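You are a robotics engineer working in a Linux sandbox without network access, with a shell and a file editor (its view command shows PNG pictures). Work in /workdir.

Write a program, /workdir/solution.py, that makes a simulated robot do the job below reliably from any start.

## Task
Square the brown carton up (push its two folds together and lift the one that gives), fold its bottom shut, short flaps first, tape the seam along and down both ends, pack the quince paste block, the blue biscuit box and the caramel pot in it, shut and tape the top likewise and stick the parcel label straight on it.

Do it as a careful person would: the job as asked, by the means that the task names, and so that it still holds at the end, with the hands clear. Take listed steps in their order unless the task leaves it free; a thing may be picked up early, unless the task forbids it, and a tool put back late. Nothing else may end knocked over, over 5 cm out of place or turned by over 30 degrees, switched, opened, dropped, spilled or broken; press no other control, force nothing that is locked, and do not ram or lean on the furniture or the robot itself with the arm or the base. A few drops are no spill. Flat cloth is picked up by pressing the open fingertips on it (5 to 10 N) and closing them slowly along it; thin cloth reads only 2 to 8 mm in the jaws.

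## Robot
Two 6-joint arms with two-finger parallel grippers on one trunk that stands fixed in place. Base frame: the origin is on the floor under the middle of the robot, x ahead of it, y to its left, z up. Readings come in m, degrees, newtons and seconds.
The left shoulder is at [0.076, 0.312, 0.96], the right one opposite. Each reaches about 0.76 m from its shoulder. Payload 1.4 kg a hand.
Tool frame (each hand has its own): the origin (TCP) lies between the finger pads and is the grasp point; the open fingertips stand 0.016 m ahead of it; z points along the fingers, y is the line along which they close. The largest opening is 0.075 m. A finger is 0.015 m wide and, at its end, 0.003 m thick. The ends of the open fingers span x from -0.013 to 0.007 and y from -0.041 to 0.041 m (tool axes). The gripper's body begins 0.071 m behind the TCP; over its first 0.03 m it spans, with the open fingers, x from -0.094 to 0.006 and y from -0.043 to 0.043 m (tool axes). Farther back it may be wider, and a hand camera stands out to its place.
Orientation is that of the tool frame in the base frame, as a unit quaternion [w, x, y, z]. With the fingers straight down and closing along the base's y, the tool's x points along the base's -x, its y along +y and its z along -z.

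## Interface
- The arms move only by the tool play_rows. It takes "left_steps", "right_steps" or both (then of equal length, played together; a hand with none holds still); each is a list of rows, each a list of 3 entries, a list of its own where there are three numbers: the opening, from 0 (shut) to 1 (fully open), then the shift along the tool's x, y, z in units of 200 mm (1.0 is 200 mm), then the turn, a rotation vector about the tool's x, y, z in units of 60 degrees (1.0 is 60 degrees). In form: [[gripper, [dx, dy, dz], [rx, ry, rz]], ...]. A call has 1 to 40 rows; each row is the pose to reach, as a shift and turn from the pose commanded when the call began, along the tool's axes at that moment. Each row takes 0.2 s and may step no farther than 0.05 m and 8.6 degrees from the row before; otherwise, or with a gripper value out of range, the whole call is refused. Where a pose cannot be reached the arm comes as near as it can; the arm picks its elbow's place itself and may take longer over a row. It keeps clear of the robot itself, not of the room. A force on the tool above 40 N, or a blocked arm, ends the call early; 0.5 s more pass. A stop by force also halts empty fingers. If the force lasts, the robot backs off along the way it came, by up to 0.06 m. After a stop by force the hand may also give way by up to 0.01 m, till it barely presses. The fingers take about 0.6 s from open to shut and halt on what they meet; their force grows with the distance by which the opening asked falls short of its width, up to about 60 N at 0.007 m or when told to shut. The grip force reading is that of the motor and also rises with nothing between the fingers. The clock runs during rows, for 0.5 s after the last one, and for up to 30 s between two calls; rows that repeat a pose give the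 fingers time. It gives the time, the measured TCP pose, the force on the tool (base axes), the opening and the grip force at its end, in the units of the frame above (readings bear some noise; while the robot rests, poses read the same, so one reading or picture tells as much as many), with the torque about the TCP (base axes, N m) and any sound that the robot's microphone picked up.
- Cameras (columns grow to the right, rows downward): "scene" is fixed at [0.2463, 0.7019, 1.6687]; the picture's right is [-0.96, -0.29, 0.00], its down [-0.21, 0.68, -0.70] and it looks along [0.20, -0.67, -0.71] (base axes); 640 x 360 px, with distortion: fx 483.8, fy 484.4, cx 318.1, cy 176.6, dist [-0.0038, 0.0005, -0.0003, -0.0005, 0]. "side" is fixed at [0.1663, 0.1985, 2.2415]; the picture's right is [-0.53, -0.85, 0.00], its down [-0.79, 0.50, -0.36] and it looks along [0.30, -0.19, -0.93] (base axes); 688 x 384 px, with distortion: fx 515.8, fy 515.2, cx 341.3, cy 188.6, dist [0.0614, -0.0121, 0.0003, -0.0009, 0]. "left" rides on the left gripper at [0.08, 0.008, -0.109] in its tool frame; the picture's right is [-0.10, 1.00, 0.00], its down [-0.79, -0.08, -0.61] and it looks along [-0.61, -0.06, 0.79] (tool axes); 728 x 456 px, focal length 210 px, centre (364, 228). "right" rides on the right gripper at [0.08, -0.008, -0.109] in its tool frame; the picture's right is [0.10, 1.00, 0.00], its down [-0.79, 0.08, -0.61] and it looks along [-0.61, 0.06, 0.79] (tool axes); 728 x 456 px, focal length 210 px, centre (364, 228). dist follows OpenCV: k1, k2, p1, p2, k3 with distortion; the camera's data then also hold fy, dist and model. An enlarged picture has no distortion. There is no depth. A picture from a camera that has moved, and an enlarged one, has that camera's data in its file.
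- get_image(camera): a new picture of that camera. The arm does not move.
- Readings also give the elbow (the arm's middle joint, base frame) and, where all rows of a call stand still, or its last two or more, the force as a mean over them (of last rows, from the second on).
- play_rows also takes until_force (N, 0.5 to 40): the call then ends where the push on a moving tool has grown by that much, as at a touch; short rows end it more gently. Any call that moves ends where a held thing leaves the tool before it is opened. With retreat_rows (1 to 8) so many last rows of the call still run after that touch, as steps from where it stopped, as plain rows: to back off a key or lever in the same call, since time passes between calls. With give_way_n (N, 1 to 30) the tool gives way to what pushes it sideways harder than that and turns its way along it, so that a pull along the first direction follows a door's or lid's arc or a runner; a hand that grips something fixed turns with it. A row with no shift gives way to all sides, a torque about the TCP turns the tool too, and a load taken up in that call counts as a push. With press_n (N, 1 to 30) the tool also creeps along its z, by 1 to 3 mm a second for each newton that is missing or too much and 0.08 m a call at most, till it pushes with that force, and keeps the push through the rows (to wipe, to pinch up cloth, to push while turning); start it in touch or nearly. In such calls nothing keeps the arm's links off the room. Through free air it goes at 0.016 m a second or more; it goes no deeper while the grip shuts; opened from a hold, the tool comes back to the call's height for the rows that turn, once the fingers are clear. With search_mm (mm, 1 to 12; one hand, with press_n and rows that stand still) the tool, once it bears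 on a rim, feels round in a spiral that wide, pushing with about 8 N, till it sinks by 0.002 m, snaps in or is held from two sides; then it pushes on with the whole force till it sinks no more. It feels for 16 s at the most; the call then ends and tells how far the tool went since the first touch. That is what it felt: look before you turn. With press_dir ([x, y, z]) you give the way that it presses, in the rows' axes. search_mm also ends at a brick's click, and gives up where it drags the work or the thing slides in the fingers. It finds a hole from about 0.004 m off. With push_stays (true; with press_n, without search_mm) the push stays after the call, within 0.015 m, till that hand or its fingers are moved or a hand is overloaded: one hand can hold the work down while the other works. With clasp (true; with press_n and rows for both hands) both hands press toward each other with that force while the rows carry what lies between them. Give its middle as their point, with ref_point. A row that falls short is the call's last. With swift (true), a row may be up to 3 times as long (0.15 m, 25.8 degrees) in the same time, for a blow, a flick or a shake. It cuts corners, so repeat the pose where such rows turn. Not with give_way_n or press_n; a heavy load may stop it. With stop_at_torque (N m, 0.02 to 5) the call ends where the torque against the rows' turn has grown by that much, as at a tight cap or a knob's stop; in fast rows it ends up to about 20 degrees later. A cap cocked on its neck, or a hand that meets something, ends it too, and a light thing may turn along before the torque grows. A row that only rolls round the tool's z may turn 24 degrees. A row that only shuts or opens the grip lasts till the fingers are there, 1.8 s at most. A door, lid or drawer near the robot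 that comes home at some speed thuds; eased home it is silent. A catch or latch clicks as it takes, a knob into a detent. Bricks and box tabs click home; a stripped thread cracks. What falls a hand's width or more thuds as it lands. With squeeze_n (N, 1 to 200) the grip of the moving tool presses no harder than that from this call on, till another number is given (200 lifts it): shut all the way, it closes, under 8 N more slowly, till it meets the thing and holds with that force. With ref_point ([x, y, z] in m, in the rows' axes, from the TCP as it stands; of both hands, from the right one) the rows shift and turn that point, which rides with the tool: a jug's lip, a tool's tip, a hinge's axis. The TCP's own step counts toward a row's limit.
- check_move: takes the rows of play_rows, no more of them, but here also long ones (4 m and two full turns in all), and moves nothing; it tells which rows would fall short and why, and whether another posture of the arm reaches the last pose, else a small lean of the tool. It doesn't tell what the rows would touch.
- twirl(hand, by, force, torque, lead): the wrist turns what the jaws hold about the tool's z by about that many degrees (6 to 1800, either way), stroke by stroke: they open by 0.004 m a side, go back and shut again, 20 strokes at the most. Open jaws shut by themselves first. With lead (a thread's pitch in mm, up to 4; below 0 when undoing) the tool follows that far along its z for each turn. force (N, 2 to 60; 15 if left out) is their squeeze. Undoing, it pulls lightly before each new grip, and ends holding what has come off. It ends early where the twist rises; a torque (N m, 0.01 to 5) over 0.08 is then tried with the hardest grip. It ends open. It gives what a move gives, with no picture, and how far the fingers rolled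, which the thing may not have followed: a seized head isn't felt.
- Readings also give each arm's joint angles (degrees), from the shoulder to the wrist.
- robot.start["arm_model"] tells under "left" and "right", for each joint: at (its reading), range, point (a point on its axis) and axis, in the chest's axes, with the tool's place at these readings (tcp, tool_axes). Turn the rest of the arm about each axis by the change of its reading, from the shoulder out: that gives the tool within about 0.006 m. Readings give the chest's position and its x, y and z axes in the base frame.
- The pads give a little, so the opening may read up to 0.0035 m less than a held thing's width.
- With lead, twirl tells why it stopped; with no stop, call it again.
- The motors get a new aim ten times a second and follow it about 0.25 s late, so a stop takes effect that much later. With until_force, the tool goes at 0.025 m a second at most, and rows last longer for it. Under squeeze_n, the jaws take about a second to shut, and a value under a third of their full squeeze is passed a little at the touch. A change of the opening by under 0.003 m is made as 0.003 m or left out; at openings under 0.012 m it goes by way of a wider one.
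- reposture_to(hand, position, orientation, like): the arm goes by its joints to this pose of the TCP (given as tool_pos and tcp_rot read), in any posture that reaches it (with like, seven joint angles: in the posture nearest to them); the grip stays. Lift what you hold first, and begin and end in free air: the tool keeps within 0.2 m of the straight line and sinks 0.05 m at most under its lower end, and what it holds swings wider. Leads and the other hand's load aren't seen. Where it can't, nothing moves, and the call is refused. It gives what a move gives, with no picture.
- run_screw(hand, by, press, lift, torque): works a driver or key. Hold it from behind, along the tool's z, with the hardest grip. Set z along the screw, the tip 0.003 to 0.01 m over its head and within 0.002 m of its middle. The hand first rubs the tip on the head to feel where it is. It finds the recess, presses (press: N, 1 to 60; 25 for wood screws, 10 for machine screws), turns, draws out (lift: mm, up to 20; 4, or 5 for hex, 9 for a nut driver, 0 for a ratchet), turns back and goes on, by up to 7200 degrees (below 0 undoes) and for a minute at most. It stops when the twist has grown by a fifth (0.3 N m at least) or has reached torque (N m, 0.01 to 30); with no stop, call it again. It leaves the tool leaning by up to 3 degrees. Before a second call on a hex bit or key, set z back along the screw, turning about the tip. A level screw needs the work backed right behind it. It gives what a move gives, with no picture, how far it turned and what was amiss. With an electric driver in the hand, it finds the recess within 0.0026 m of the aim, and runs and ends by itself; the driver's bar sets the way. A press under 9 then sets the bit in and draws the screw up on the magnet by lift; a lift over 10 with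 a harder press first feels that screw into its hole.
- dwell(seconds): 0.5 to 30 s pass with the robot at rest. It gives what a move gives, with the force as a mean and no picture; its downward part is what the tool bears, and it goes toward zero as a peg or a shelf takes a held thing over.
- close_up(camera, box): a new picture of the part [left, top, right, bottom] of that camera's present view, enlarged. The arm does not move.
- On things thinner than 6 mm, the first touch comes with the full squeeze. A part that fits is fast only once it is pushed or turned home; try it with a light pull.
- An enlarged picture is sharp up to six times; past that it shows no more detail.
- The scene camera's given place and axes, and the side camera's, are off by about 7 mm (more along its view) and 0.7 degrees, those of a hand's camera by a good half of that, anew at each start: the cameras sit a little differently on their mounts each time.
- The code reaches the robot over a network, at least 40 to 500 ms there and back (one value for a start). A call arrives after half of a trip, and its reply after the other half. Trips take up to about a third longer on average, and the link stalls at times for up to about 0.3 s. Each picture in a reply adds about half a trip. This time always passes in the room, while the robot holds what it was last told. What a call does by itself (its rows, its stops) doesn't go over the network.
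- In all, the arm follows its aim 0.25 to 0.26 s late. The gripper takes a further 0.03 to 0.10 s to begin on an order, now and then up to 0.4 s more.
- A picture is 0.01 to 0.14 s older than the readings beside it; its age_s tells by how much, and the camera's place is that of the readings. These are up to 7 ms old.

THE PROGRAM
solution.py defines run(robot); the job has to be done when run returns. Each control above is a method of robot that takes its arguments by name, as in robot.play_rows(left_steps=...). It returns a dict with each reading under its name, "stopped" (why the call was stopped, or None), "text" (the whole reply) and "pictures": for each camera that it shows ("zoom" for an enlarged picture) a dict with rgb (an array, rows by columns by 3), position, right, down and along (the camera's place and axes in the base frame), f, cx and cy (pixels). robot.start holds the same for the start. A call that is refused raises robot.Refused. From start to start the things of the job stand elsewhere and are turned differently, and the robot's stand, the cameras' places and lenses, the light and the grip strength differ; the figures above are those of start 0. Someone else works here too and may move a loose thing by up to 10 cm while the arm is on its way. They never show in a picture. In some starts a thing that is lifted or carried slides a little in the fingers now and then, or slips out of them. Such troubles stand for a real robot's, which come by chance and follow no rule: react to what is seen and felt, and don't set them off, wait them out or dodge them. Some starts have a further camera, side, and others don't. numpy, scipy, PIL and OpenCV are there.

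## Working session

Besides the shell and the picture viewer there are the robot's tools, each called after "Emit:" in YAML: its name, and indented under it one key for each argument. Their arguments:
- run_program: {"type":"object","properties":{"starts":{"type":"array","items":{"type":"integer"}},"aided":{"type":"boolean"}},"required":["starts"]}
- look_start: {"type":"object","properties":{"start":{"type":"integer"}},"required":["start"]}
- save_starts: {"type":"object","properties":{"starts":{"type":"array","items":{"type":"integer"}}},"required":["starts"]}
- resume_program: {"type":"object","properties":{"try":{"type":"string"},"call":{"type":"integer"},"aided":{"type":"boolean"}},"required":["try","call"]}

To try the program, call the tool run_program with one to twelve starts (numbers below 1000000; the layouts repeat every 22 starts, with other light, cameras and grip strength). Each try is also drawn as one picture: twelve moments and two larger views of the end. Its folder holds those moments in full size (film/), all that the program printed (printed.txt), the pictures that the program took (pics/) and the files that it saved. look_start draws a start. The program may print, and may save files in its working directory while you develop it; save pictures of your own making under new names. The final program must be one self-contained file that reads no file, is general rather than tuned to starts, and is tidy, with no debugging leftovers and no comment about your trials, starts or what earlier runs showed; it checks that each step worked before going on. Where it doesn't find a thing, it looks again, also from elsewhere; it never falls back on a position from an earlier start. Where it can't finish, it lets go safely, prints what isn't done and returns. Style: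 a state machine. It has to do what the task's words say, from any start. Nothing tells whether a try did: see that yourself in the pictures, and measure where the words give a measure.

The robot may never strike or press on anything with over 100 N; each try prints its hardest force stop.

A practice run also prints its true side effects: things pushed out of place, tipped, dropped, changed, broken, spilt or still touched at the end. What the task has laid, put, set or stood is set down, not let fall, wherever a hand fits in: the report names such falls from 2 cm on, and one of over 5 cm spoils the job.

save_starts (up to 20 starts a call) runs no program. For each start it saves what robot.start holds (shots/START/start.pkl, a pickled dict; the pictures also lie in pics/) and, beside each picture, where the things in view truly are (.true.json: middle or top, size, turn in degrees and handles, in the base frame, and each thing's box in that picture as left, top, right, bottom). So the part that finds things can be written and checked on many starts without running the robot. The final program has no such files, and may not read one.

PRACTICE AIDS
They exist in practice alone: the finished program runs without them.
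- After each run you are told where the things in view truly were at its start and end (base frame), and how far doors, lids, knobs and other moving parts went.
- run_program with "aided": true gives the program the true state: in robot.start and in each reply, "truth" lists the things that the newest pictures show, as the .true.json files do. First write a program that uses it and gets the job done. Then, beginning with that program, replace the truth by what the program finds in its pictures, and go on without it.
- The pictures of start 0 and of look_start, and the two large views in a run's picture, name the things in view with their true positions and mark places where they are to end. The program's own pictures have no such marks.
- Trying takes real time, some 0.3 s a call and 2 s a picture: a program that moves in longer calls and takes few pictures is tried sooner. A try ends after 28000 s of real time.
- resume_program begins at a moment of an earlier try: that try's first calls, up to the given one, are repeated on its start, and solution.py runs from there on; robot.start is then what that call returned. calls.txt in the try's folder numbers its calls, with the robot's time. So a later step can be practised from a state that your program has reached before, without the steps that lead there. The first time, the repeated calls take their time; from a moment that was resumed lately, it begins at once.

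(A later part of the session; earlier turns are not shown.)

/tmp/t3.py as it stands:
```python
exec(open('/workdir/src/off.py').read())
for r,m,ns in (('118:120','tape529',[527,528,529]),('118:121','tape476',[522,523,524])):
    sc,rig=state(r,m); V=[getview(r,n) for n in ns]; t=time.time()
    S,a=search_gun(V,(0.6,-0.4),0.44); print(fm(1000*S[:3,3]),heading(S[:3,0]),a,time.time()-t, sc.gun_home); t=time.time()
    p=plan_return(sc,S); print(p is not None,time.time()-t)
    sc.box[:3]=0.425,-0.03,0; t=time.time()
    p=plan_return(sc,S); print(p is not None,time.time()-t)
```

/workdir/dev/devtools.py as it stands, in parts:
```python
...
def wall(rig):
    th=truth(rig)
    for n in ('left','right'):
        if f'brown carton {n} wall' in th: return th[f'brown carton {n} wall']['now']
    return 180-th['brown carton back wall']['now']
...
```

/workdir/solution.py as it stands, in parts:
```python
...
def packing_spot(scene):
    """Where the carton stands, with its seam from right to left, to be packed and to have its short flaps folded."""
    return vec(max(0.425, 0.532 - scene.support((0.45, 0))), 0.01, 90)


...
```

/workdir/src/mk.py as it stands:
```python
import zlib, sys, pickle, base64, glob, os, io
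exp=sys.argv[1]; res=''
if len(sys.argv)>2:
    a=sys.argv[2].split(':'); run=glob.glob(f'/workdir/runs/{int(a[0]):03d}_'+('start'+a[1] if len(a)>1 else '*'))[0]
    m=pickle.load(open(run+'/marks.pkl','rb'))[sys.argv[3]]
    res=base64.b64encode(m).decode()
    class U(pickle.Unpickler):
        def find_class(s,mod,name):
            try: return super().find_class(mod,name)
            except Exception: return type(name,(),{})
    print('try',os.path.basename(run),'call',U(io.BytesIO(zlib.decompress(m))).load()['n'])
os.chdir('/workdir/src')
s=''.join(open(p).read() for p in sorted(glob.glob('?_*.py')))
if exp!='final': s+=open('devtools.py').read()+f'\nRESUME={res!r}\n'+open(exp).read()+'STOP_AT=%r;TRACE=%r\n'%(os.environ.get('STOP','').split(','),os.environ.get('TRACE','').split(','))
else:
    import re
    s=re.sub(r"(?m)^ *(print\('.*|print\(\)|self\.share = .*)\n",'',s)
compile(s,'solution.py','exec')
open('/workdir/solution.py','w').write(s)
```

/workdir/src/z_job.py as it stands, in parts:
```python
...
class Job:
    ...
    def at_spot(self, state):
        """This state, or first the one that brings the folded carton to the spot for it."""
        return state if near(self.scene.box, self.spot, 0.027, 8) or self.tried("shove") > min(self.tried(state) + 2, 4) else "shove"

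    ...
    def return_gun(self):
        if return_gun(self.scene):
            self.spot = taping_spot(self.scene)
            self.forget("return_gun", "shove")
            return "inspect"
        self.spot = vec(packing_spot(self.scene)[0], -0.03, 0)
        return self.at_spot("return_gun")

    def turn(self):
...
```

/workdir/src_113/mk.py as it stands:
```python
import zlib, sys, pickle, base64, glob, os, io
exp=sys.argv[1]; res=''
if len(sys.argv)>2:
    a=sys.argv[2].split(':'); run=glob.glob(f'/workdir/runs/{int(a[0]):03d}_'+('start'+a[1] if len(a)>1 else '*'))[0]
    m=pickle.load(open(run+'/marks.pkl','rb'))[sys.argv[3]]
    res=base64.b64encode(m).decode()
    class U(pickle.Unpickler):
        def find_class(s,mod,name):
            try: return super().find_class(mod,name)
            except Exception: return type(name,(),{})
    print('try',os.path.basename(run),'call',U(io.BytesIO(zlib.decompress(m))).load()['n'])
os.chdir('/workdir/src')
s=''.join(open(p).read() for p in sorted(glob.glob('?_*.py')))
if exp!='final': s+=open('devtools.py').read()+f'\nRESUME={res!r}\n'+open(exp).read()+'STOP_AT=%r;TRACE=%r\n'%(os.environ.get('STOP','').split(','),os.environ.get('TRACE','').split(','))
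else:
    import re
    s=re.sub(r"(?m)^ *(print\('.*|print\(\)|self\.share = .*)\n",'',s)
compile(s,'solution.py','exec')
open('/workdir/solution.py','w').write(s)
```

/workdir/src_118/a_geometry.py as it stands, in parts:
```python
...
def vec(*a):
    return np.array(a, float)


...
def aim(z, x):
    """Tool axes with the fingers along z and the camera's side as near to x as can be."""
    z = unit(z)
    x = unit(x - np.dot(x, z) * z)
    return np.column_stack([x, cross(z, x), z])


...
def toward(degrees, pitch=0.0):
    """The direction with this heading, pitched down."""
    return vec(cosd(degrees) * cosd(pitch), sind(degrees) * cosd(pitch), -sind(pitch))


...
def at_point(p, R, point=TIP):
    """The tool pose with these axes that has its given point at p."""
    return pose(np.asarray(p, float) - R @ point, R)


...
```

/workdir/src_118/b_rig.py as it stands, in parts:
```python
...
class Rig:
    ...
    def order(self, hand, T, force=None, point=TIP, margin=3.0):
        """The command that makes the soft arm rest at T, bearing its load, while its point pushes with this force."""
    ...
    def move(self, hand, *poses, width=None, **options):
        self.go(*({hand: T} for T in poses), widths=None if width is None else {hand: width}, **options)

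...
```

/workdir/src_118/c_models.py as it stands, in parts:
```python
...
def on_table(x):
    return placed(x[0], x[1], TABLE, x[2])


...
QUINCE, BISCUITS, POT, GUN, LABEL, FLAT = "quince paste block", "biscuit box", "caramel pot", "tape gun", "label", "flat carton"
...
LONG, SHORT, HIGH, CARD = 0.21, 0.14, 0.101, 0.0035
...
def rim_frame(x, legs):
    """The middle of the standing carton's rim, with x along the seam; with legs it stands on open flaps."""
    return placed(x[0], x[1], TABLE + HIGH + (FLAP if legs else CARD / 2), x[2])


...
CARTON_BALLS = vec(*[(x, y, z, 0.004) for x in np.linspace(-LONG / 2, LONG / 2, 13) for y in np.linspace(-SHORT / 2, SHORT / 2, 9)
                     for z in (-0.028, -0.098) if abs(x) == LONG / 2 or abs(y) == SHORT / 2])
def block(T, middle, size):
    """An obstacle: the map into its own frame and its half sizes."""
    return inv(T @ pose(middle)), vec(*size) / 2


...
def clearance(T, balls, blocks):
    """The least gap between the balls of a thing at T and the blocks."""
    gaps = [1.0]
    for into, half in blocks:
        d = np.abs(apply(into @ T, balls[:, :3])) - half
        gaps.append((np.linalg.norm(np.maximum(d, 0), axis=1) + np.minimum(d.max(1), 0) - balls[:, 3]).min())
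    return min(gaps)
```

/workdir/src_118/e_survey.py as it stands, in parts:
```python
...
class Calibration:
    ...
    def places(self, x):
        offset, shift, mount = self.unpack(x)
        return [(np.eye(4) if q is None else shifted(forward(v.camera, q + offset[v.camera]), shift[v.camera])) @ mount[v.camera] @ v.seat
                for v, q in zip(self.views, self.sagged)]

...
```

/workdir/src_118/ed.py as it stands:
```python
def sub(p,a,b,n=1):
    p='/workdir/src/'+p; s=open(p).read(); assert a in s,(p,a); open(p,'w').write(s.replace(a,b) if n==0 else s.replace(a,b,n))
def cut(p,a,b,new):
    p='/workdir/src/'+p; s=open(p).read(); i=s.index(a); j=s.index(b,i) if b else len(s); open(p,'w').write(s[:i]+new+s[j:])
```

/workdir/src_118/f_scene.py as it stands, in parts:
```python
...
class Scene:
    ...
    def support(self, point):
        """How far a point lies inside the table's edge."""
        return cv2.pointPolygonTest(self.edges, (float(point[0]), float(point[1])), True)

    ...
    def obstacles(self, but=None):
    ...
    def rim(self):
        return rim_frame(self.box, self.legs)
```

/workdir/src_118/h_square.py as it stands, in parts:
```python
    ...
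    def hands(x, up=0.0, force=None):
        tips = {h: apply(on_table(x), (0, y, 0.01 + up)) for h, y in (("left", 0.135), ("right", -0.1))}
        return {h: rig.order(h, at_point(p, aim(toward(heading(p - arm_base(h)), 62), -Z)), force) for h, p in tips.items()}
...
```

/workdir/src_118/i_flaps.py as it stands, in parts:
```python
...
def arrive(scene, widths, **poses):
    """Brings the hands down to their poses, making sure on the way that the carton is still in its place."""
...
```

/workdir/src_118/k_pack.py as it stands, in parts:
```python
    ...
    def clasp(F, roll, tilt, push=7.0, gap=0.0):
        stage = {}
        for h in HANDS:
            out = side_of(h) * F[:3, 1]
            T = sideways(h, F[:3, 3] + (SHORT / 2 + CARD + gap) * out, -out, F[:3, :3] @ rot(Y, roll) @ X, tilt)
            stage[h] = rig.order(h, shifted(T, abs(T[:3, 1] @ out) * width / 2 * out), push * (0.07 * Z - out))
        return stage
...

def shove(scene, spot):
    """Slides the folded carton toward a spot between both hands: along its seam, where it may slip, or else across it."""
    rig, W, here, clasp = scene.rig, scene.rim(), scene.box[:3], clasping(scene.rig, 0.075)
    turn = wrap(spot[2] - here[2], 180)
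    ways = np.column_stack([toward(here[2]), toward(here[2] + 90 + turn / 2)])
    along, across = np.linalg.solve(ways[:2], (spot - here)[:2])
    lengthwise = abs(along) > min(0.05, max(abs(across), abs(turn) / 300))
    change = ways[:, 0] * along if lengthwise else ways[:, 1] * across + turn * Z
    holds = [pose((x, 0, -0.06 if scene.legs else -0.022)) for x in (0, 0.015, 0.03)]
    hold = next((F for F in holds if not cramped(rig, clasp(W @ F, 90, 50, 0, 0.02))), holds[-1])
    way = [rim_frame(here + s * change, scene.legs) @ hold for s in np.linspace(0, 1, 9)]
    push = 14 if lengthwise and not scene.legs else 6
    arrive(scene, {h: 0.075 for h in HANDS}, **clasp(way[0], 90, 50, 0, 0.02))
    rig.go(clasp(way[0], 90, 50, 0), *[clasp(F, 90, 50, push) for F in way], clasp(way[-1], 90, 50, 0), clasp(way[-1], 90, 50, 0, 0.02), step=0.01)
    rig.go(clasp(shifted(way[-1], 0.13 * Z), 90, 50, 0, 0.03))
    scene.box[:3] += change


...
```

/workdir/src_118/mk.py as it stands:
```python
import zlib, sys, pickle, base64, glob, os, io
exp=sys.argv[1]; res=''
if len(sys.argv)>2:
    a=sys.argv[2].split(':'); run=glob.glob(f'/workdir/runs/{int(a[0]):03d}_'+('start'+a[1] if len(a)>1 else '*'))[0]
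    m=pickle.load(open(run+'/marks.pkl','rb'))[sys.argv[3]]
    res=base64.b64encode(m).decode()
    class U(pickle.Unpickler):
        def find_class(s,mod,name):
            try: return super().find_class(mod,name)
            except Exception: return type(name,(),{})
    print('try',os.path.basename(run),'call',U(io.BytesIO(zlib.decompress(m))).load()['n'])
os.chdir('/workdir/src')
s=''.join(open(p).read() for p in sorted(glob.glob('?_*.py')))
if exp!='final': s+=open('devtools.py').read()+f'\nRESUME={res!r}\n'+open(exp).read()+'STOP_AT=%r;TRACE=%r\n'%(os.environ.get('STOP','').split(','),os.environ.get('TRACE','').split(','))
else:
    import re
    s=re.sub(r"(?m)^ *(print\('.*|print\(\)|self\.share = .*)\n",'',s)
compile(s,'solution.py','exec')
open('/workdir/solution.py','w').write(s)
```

```bash
cd /workdir/src; STOP=inspect TRACE=shove,split python3 mk.py x8.py 120:120 shove539
```

```text
try 120_start120 call 539
```

Emit:
resume_program:
  try: "120_start120"
  call: 539
  aided: true

```text
start 120: the program ran to its end; ended at 966 s after 35 calls; force stops 0; side effects: none; picture: runs/121_start120/film.png
truly, at the start (base frame, m): brown carton middle [0.455, -0.154, 0.742], turned -81.0 degrees; quince paste block middle [0.459, 0.045, 0.758], turned -88.0 degrees; brown carton inside top [0.411, -0.161, 0.813], turned -81.0 degrees; blue biscuit box middle [0.495, 0.232, 0.761], turned -64.0 degrees; caramel pot middle [0.326, 0.126, 0.764], turned -66.0 degrees; parcel label middle [0.642, 0.044, 0.815], turned -95.0 degrees; brown carton left bottom flap middle [0.368, -0.133, 0.748], turned to 0.0 degrees (shut 90.0, open 0.0); brown carton front bottom flap middle [0.37, -0.168, 0.742], turned to 0.0 degrees (shut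 90.0, open 0.0); brown carton left wall middle [0.45, -0.119, 0.748], turned to 2.0 degrees (shut 90.0, open 0.0); brown carton back bottom flap middle [0.393, -0.306, 0.751], turned to 0.0 degrees (shut 90.0, open 0.0); brown carton right bottom flap middle [0.403, -0.34, 0.744], turned to -0.0 degrees (shut 90.0, open 0.0); brown carton back wall middle [0.478, -0.292, 0.751], turned to 178.0 degrees (shut 90.0, open 0.0); brown carton left top flap middle [0.531, -0.106, 0.748], turned to 0.0 degrees (shut 90.0, open 0.0); brown carton right wall middle [0.484, -0.327, 0.744], turned to 2.0 degrees (shut 90.0, open 0.0); brown carton front top flap middle [0.541, -0.14, 0.742], turned to 0.0 degrees (shut 90.0, open 0.0); brown carton back top flap middle [0.563, -0.278, 0.751], turned to 0.0 degrees (shut 90.0, open 0.0)
truly, at the end (base frame, m): brown carton middle [0.51, -0.104, 0.792], turned -9.0 degrees; parcel label middle [0.642, 0.044, 0.815], turned -95.0 degrees; brown carton front top flap middle [0.504, -0.14, 0.843], turned to 90.3 degrees (shut 90.0, open 0.0); brown carton left top flap middle [0.428, -0.164, 0.839], turned to 89.9 degrees (shut 90.0, open 0.0); brown carton back top flap middle [0.493, -0.211, 0.843], turned to 90.2 degrees (shut 90.0, open 0.0); brown carton back wall middle [0.487, -0.246, 0.792], turned to 90.4 degrees (shut 90.0, open 0.0); brown carton left wall middle [0.393, -0.158, 0.792], turned to 89.6 degrees (shut 90.0, open 0.0); brown carton right top flap middle [0.569, -0.187, 0.839], turned to 89.9 degrees (shut 90.0, open 0.0); brown carton front bottom flap middle [0.504, -0.14, 0.742], turned to 90.0 degrees (shut 90.0, open 0.0); brown carton right wall middle [0.604, -0.193, 0.792], turned to 89.6 degrees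 (shut 90.0, open 0.0); red tape gun middle [0.63, -0.276, 0.769], turned -122.0 degrees; label feeder middle [0.668, 0.042, 0.777], turned -95.0 degrees; carton leaflet middle [0.829, -0.254, 0.873], turned -84.0 degrees
truly, parts that move: brown carton left bottom flap turns from 90 (shut) to 0 (open) degrees: 0 at the start, 0 to 0 on the way, 0 at the end; brown carton front bottom flap turns from 90 (shut) to 0 (open) degrees: 0 at the start, 0 to 90 on the way, 90 at the end; brown carton left wall turns from 90 (shut) to 0 (open) degrees: 2 at the start, 2 to 89.6 on the way, 89.6 at the end; brown carton back bottom flap turns from 90 (shut) to 0 (open) degrees: 0 at the start, 0 to 0 on the way, 0 at the end; brown carton right bottom flap turns from 90 (shut) to 0 (open) degrees: -0 at the start, -0 to -0 on the way, -0 at the end; brown carton back wall turns from 90 (shut) to 0 (open) degrees: 178 at the start, 90.4 to 178 on the way, 90.4 at the end; brown carton left top flap turns from 90 (shut) to 0 (open) degrees: 0 at the start, 0 to 90 on the way, 89.9 at the end; brown carton right wall turns from 90 (shut) to 0 (open) degrees: 2 at the start, 2 to 89.6 on the way, 89.6 at the end
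smooth run 1 6
```

```bash
cd /workdir/runs; cat 121_start120/log.txt | cut -c1-260; ls 121_start120
```

```text
MARK shove539 t932
  @540 (499,-174,-10,90,90,90,90,90) tilt0 l(-6,99,31)o75 r(-3,-108,35)o75 (-7,4,0)
   confirm (0,-1,-0) 0.93
  @545 (499,-174,-10,90,90,90,90,90) tilt0 l(-6,96,-24)o75 r(-3,-108,-25)o75 (4,-3,0)
  @547 (499,-174,-10,90,90,90,90,90) tilt0 l(-4,99,-28)o75 r(-4,-105,-29)o75 (2,-2,0)
  @549 (499,-174,-10,90,90,90,90,90) tilt0 l(-5,81,-31)o75 r(-2,-86,-27)o75 (7,-4,-1)
  @551 (499,-174,-10,90,90,90,90,90) tilt0 l(-6,80,-25)o75 r(-4,-84,-28)o75 (8,12,-0)
  @553 (499,-175,-10,90,90,90,90,90) tilt0 l(-9,81,-26)o75 r(-12,-85,-29)o75 (13,9,-0)
  @555 (499,-175,-10,90,90,90,90,90) tilt0 l(-18,82,-25)o75 r(-20,-84,-28)o75 (-4,19,-0)
  @557 (499,-175,-10,90,90,90,90,90) tilt0 l(-28,82,-25)o75 r(-31,-84,-28)o75 (9,9,1)
  @559 (499,-175,-10,90,90,90,90,90) tilt0 l(-40,82,-27)o75 r(-41,-84,-27)o75 (12,9,0)
  @561 (499,-175,-10,90,90,90,90,90) tilt0 l(-49,82,-26)o75 r(-51,-84,-27)o75 (2,17,-1)
  @563 (499,-175,-10,90,90,90,90,90) tilt0 l(-60,82,-27)o75 r(-62,-84,-27)o75 (12,10,-1)
  @565 (499,-175,-10,90,90,90,90,90) tilt0 l(-71,83,-27)o75 r(-72,-85,-28)o75 (9,11,1)
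  @567 (498,-175,-9,90,90,90,90,90) tilt0 l(-77,81,-24)o75 r(-82,-83,-26)o75 (8,10,0)
  @569 (499,-175,-9,90,90,90,90,90) tilt0 l(-82,83,-24)o75 r(-87,-85,-28)o75 (-4,3,0)
  @571 (499,-175,-9,90,90,90,90,90) tilt0 l(-86,99,-30)o75 r(-89,-103,-30)o75 (2,-0,-1)
  @573 (499,-175,-9,90,90,90,90,90) tilt0 l(-88,109,95)o75 r(-90,-114,98)o75 (-3,0,-0)
calls.txt
film
film.png
log.txt
marks.pkl
pics
printed.txt
solution.py
v544.pkl
views.pkl
z540.pkl
z545.pkl
z547.pkl
z549.pkl
z551.pkl
z553.pkl
z555.pkl
z557.pkl
z559.pkl
z561.pkl
z563.pkl
z565.pkl
z567.pkl
z569.pkl
z571.pkl
z573.pkl
```

```bash
cd /workdir/src; sed -n 29,37p i_flaps.py; sed -n 147,154p i_flaps.py; cat > /tmp/e.py <<'E'
from ed import *
sub('k_pack.py','''def shove(scene, spot):
    """Slides the folded carton toward a spot between both hands: along its seam, where it may slip, or else across it."""''','''def push_end(scene, along):
    """Pushes the packed carton along its seam with the right hand's open fingers on the rim of an end wall."""
    rig, W, sense = scene.rig, scene.rim(), np.sign(along)
    bearing = vec(-0.034 if along > 0 else 0.006, 0, -0.009)

    def pushing(ahead, up=0.0, force=0.0):
        T = W @ at_point((sense * (ahead - LONG / 2 - CARD), 0, up), aim(toward(0, 68), -Z), bearing)
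        return rig.order("right", T, sense * force * W[:3, 0], bearing)
    arrive(scene, {"right": 0.075}, right=pushing(-0.035, 0.03))
    rig.move("right", pushing(-0.035), pushing(0, force=3), pushing(abs(along), force=4), step=0.01)
    rig.move("right", pushing(abs(along) - 0.025), pushing(abs(along) - 0.025, 0.12), step=0.015)
    scene.box[:3] += along * W[:3, 0]


def shove(scene, spot):
    """Slides the folded carton toward a spot, either along its seam or across it, between both hands."""''')
sub('k_pack.py','''    change = ways[:, 0] * along if lengthwise''','''    if lengthwise and not scene.legs:
        push_end(scene, along)
        return
    change = ways[:, 0] * along if lengthwise''')
sub('k_pack.py','''    push = 14 if lengthwise and not scene.legs else 6
''','')
sub('k_pack.py','''*[clasp(F, 90, 50, push) for F in way]''','''*[clasp(F, 90, 50, 6) for F in way]''')
sub('z_job.py','''        self.spot = vec(packing_spot(self.scene)[0], -0.03, 0)
        return self.at_spot("return_gun")
''','''        self.spot = spot_off_gun(self.scene)
        return "shove"
''')
open('j_z_gun.py','a').write('''

def spot_off_gun(scene):
    """Where the carton can be shoved sideways to leave the most room round the gun's handle."""
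    here, blocks = scene.box[:3], scene.obstacles(GUN)
    handle = block(on_table(scene.places[GUN]), (-0.06, -0.017, 0), (0.1, 0.02, 0.5))
    changes = [across * toward(here[2] + 90 + turn / 2) + turn * Z
               for across in (0, 0.05, -0.05, 0.1, -0.1, 0.15) for turn in range(-45, 61, 15)]

    def merit(change):
        way, spot = [rim_frame(here + s * change, scene.legs) for s in (0.3, 0.6, 1)], here + change
        gap = min(scene.support(spot) - 0.06, *(clearance(W, CARTON_BALLS, blocks) for W in way))
        return clearance(way[-1], CARTON_BALLS, [handle]) - (gap < 0.008) - (not -35 < spot[2] < 45) - (not -0.27 < spot[1] < 0.05)
    return here + max(changes, key=merit)
''')
E
PYTHONPATH=. python3 /tmp/e.py; sed -i 's/sc.box\[:3\]=0.425,-0.03,0;/sc.places[GUN]=vec(*S[:2,3],heading(S[:3,0])); sc.box[:3]=spot_off_gun(sc); print(sc.box[:3]);/' /tmp/t3.py; python3 /tmp/t3.py;  TRACE=INSPECT python3 mk.py x8.py 120:120 shove539
```

```text
def arrive(scene, widths, **poses):
    """Brings the hands down to their poses, making sure on the way that the carton is still in its place."""
    rig = scene.rig
    rig.travel(widths, **{h: [rig.eased(h, shifted(T, up * Z)) for up in (0.1, 0.06)] for h, T in poses.items()})
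    scene.confirm_carton(list(poses))
    poses = {h: rig.eased(h, T) for h, T in poses.items()}
    rig.go(poses, step=0.015)
    rig.settle(**poses)

def slide_way(scene, spot):
    """The carton's poses on its way to a spot; it goes sideways and turns where it is nearest to the robot."""
    here, change = scene.box[:3], spot - scene.box[:3]
    ahead, aside = ((0, 0, 0.25, 1), (0, 0.3, 1, 1)) if change[0] > 0 else ((0, 0.75, 1, 1), (0, 0, 0.7, 1))
    return [rim_frame(here + change * [np.interp(s, (0, 0.2, 0.8, 1), shares) for shares in (ahead, aside, aside)], scene.legs)
            for s in np.linspace(0.1, 1, 10)]


(627,-280,738) -121.21294765434368 0.8333333333333334 1.3088898658752441 [ 0.5156 -0.5124 -2.8015]
False 0.21927642822265625
[ 0.4623 -0.0295 35.1846]
   return 0 40 0 (0.27,0.43,-0.86) lift89
True 0.30187535285949707
(653,-189,782) -62.00299544349335 0.8650793650793651 1.3023009300231934 [ 0.5421 -0.5488 25.9049]
False 0.22889113426208496
[ 0.4526 -0.0328 33.9253]
   return -35 -20 0 (0.79,-0.24,-0.56) lift150
True 0.4164087772369385
try 120_start120 call 539
```

Emit:
resume_program:
  try: "120_start120"
  call: 539
  aided: true

```text
start 120: the program ran to its end; ended at 1293 s after 211 calls; force stops 0; side effects: none; picture: runs/122_start120/film.png
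truly, at the start (base frame, m): brown carton middle [0.455, -0.154, 0.742], turned -81.0 degrees; quince paste block middle [0.459, 0.045, 0.758], turned -88.0 degrees; brown carton inside top [0.411, -0.161, 0.813], turned -81.0 degrees; blue biscuit box middle [0.495, 0.232, 0.761], turned -64.0 degrees; caramel pot middle [0.326, 0.126, 0.764], turned -66.0 degrees; parcel label middle [0.642, 0.044, 0.815], turned -95.0 degrees; brown carton left bottom flap middle [0.368, -0.133, 0.748], turned to 0.0 degrees (shut 90.0, open 0.0); brown carton front bottom flap middle [0.37, -0.168, 0.742], turned to 0.0 degrees (shut 90.0, open 0.0); brown carton left wall middle [0.45, -0.119, 0.748], turned to 2.0 degrees (shut 90.0, open 0.0); brown carton back bottom flap middle [0.393, -0.306, 0.751], turned to 0.0 degrees (shut 90.0, open 0.0); brown carton right bottom flap middle [0.403, -0.34, 0.744], turned to -0.0 degrees (shut 90.0, open 0.0); brown carton back wall middle [0.478, -0.292, 0.751], turned to 178.0 degrees (shut 90.0, open 0.0); brown carton left top flap middle [0.531, -0.106, 0.748], turned to 0.0 degrees (shut 90.0, open 0.0); brown carton right wall middle [0.484, -0.327, 0.744], turned to 2.0 degrees (shut 90.0, open 0.0); brown carton front top flap middle [0.541, -0.14, 0.742], turned to 0.0 degrees (shut 90.0, open 0.0); brown carton back top flap middle [0.563, -0.278, 0.751], turned to 0.0 degrees (shut 90.0, open 0.0)
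truly, at the end (base frame, m): brown carton middle [0.436, 0.004, 0.792], turned 6.0 degrees; parcel label middle [0.44, -0.039, 0.845], turned -84.0 degrees; brown carton back top flap middle [0.447, -0.104, 0.843], turned to 90.2 degrees (shut 90.0, open 0.0); brown carton left top flap middle [0.372, -0.075, 0.839], turned to 89.9 degrees (shut 90.0, open 0.0); brown carton back wall middle [0.451, -0.139, 0.792], turned to 90.4 degrees (shut 90.0, open 0.0); brown carton left wall middle [0.337, -0.078, 0.792], turned to 89.6 degrees (shut 90.0, open 0.0); brown carton front top flap middle [0.439, -0.032, 0.843], turned to 90.2 degrees (shut 90.0, open 0.0); brown carton right top flap middle [0.514, -0.061, 0.839], turned to 89.9 degrees (shut 90.0, open 0.0); red tape gun middle [0.518, -0.518, 0.769], turned -2.0 degrees
truly, parts that move: brown carton left bottom flap turns from 90 (shut) to 0 (open) degrees: 0 at the start, 0 to 0 on the way, 0 at the end; brown carton front bottom flap turns from 90 (shut) to 0 (open) degrees: 0 at the start, 0 to 90 on the way, 90 at the end; brown carton left wall turns from 90 (shut) to 0 (open) degrees: 2 at the start, 2 to 89.6 on the way, 89.6 at the end; brown carton back bottom flap turns from 90 (shut) to 0 (open) degrees: 0 at the start, 0 to 0 on the way, 0 at the end; brown carton right bottom flap turns from 90 (shut) to 0 (open) degrees: -0 at the start, -0 to -0 on the way, -0 at the end; brown carton back wall turns from 90 (shut) to 0 (open) degrees: 178 at the start, 90.4 to 178 on the way, 90.4 at the end; brown carton left top flap turns from 90 (shut) to 0 (open) degrees: 0 at the start, 0 to 90 on the way, 89.9 at the end; brown carton right wall turns from 90 (shut) to 0 (open) degrees: 2 at the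 start, 2 to 89.6 on the way, 89.6 at the end
!726[the left hand can't get there] 9 8
```

```bash
cd /workdir/runs; grep -v "^   goods" 122_start120/log.txt | cut -c1-200
```

```text
   box (499,-174,-10,90,90,90,90,90) e (-4,-2,0,-0,3,-8,-2,1)  a0.96
MARK return_gun543 t936
   gun (626,-280,767)y-121 r1 p0 e(-4,-4,-2)(-4,-4,-2) tilt0 0.87
MARK shove549 t939
   confirm (1,0,1) 0.92
   box (487,-43,19,90,90,90,90,90) e (-3,-3,-0,-0,-8,-8,-5,1)  a0.97
MARK return_gun563 t966
   gun (626,-281,767)y-121 r1 p1 e(-4,-5,-2)(-5,-5,-1) tilt0 0.90
   return 0 40 0 (0.28,0.43,-0.86) lift89
   gun (633,-282,765)y-121 r1 p-1 e(3,-6,-4)(1,-6,-6) tilt0 0.75
   gun (520,-509,767)y38 r-1 p-0 e(1,4,-2)(1,4,-2) tilt0 0.92
   return 0 0 0 (0.62,0.46,-0.64) lift40
   gun (519,-512,770)y38 r1 p-2 e(-0,1,1)(0,0,-2) tilt0 0.85
   gun (518,-516,767)y-1 r1 p0 e(2,0,-2)(2,-2,-3) tilt0 0.89
   taped (1.0,1.0,1.0,1.0,1.0,1.0,1.0,1.0,1.0,1.0,0.0,1.0)
   box (487,-43,19,90,90,90,90,90) e (-3,-2,-0,-1,-9,-9,-9,1)  a0.97
MARK shove610 t1050
   confirm (0,-0,0) 0.94
   taped (1.0,1.0,1.0,1.0,1.0,1.0,1.0,1.0,1.0,1.0,0.0,1.0)
   box (492,-66,5,90,90,90,90,90) e (-3,-2,-0,-0,-11,-7,-10,1)  a0.97
MARK shove622 t1069
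   confirm (-0,-0,0) 0.95
   taped (1.0,1.0,1.0,1.0,1.0,1.0,1.0,1.0,1.0,1.0,0.0,1.0)
   box (445,-69,5,90,90,90,90,90) e (-2,-2,-0,0,-12,-7,-4,1)  a0.98
MARK tape635 t1089
 slid (-2.0,-0.1,-0.9) 8 1.6 a-1 [[76. 12.]] R(171,-520,125)T(166,-521,127,-122,-129,89)
 slid (-2.0,0.1,-1.3) 9 1.5 a-1 [[77. 11.]] R(119,-150,34)T(119,-154,36,49,1,-0)
   confirm (0,0,-0) 0.97
   hold (-71,2,11)
 slid (-2.9,0.4,-0.3) 9 1.2 a-0 [[72.  6.]] box (5,1,-1) [[141.   7.]] R(135,1,-35)T(136,1,-32,79,1,-1)
 130,-44(129,2,-49)0 130,-44(134,0,-36)0 130,-44(128,-1,-49)0 120,-44(118,1,-44)1 120,-44(118,1,-40)1 120,-30(119,1,-28)2 120,-14(119,-2,-13)3 120,-12(119,-1,-16)3 124,22(128,-1,28)3 124,22(121,1,14)3
 20,14(11,1,12)9 -10,14(-15,0,13)10 -40,14(-45,-1,12)12 -70,14(-72,1,14)13 -89,14(-90,1,14)14 -100,20(-101,2,17)15 slid (-2.1,-1.4,-0.8) 9 -1.5 a0 [[74. 11.]] box (-6,-3,-1) [[19. 12.]] R(-101,5,17)T(
 -129,18(-127,2,21)15 -126,-32(-128,2,-33)15 -120,-32(-129,2,-40)15   [689 play_rows] heard: snap, rip
 -120,-32(-128,-1,-37)16 -120,-32(-127,-2,-35)16 -120,-16(-128,-2,-16)17 -120,-35(-128,2,-30)18 -120,-35(-128,2,-34)18 -120,-50(-129,2,-51)19   [695 play_rows] heard: snap
 -120,-50(-131,2,-50)0
   taped (1.0,1.0,1.0,1.0,1.0,1.0,1.0,1.0,1.0,1.0,1.0,1.0)
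   label (0.0,0.0,0.0) 0.00
   box (445,-69,5,90,90,90,90,90) e (-3,-2,-0,-0,-3,-3,-4,0)  a0.97
   true label (208,108,-28) yaw-30 tilt 0 (-28,-28)
MARK label707 t1212
   approach label False (1,11,-20)
   pinch ('left', np.int64(-32), 10) 0.3
   [726 play_rows] left hand out of reach, approached as far as the arm can: row 1 (row 1: the arm would meet the robot's body; short by 0.004 m and 0.0 degrees)

   at trouble L p(383,-31,866) e(0,-0,0) 0.0d F(-2,3,5) o0.3 | R p(318,-335,1090) e(3,-1,1) 0.7d F(-0,-1,1) o54.9
 T: sq89.6 bt=90 fb=90 ft=90 lt=90 rt=90 p(444,-69,792) x(-0.00,0.00,1.00) y(-1.00,-0.09,-0.00)
label: the left hand can't get there
   label (-0.0,4.3,0.4) 0.89
   box (443,-68,6,90,90,90,90,90) e (-3,-2,-0,-0,-7,-4,-5,0)  a0.97
   true label (-0,29,2) yaw0 tilt 0 (2,2)
MARK smooth740 t1261
   confirm (-1,-1,0) 0.92
   label (0.1,4.2,0.4) 0.89
   box (443,-68,6,90,90,90,90,90) e (-3,-2,-0,-0,-10,-4,-5,0)  a0.97
   true label (-0,29,2) yaw0 tilt 0 (2,2)
The job is done.
```

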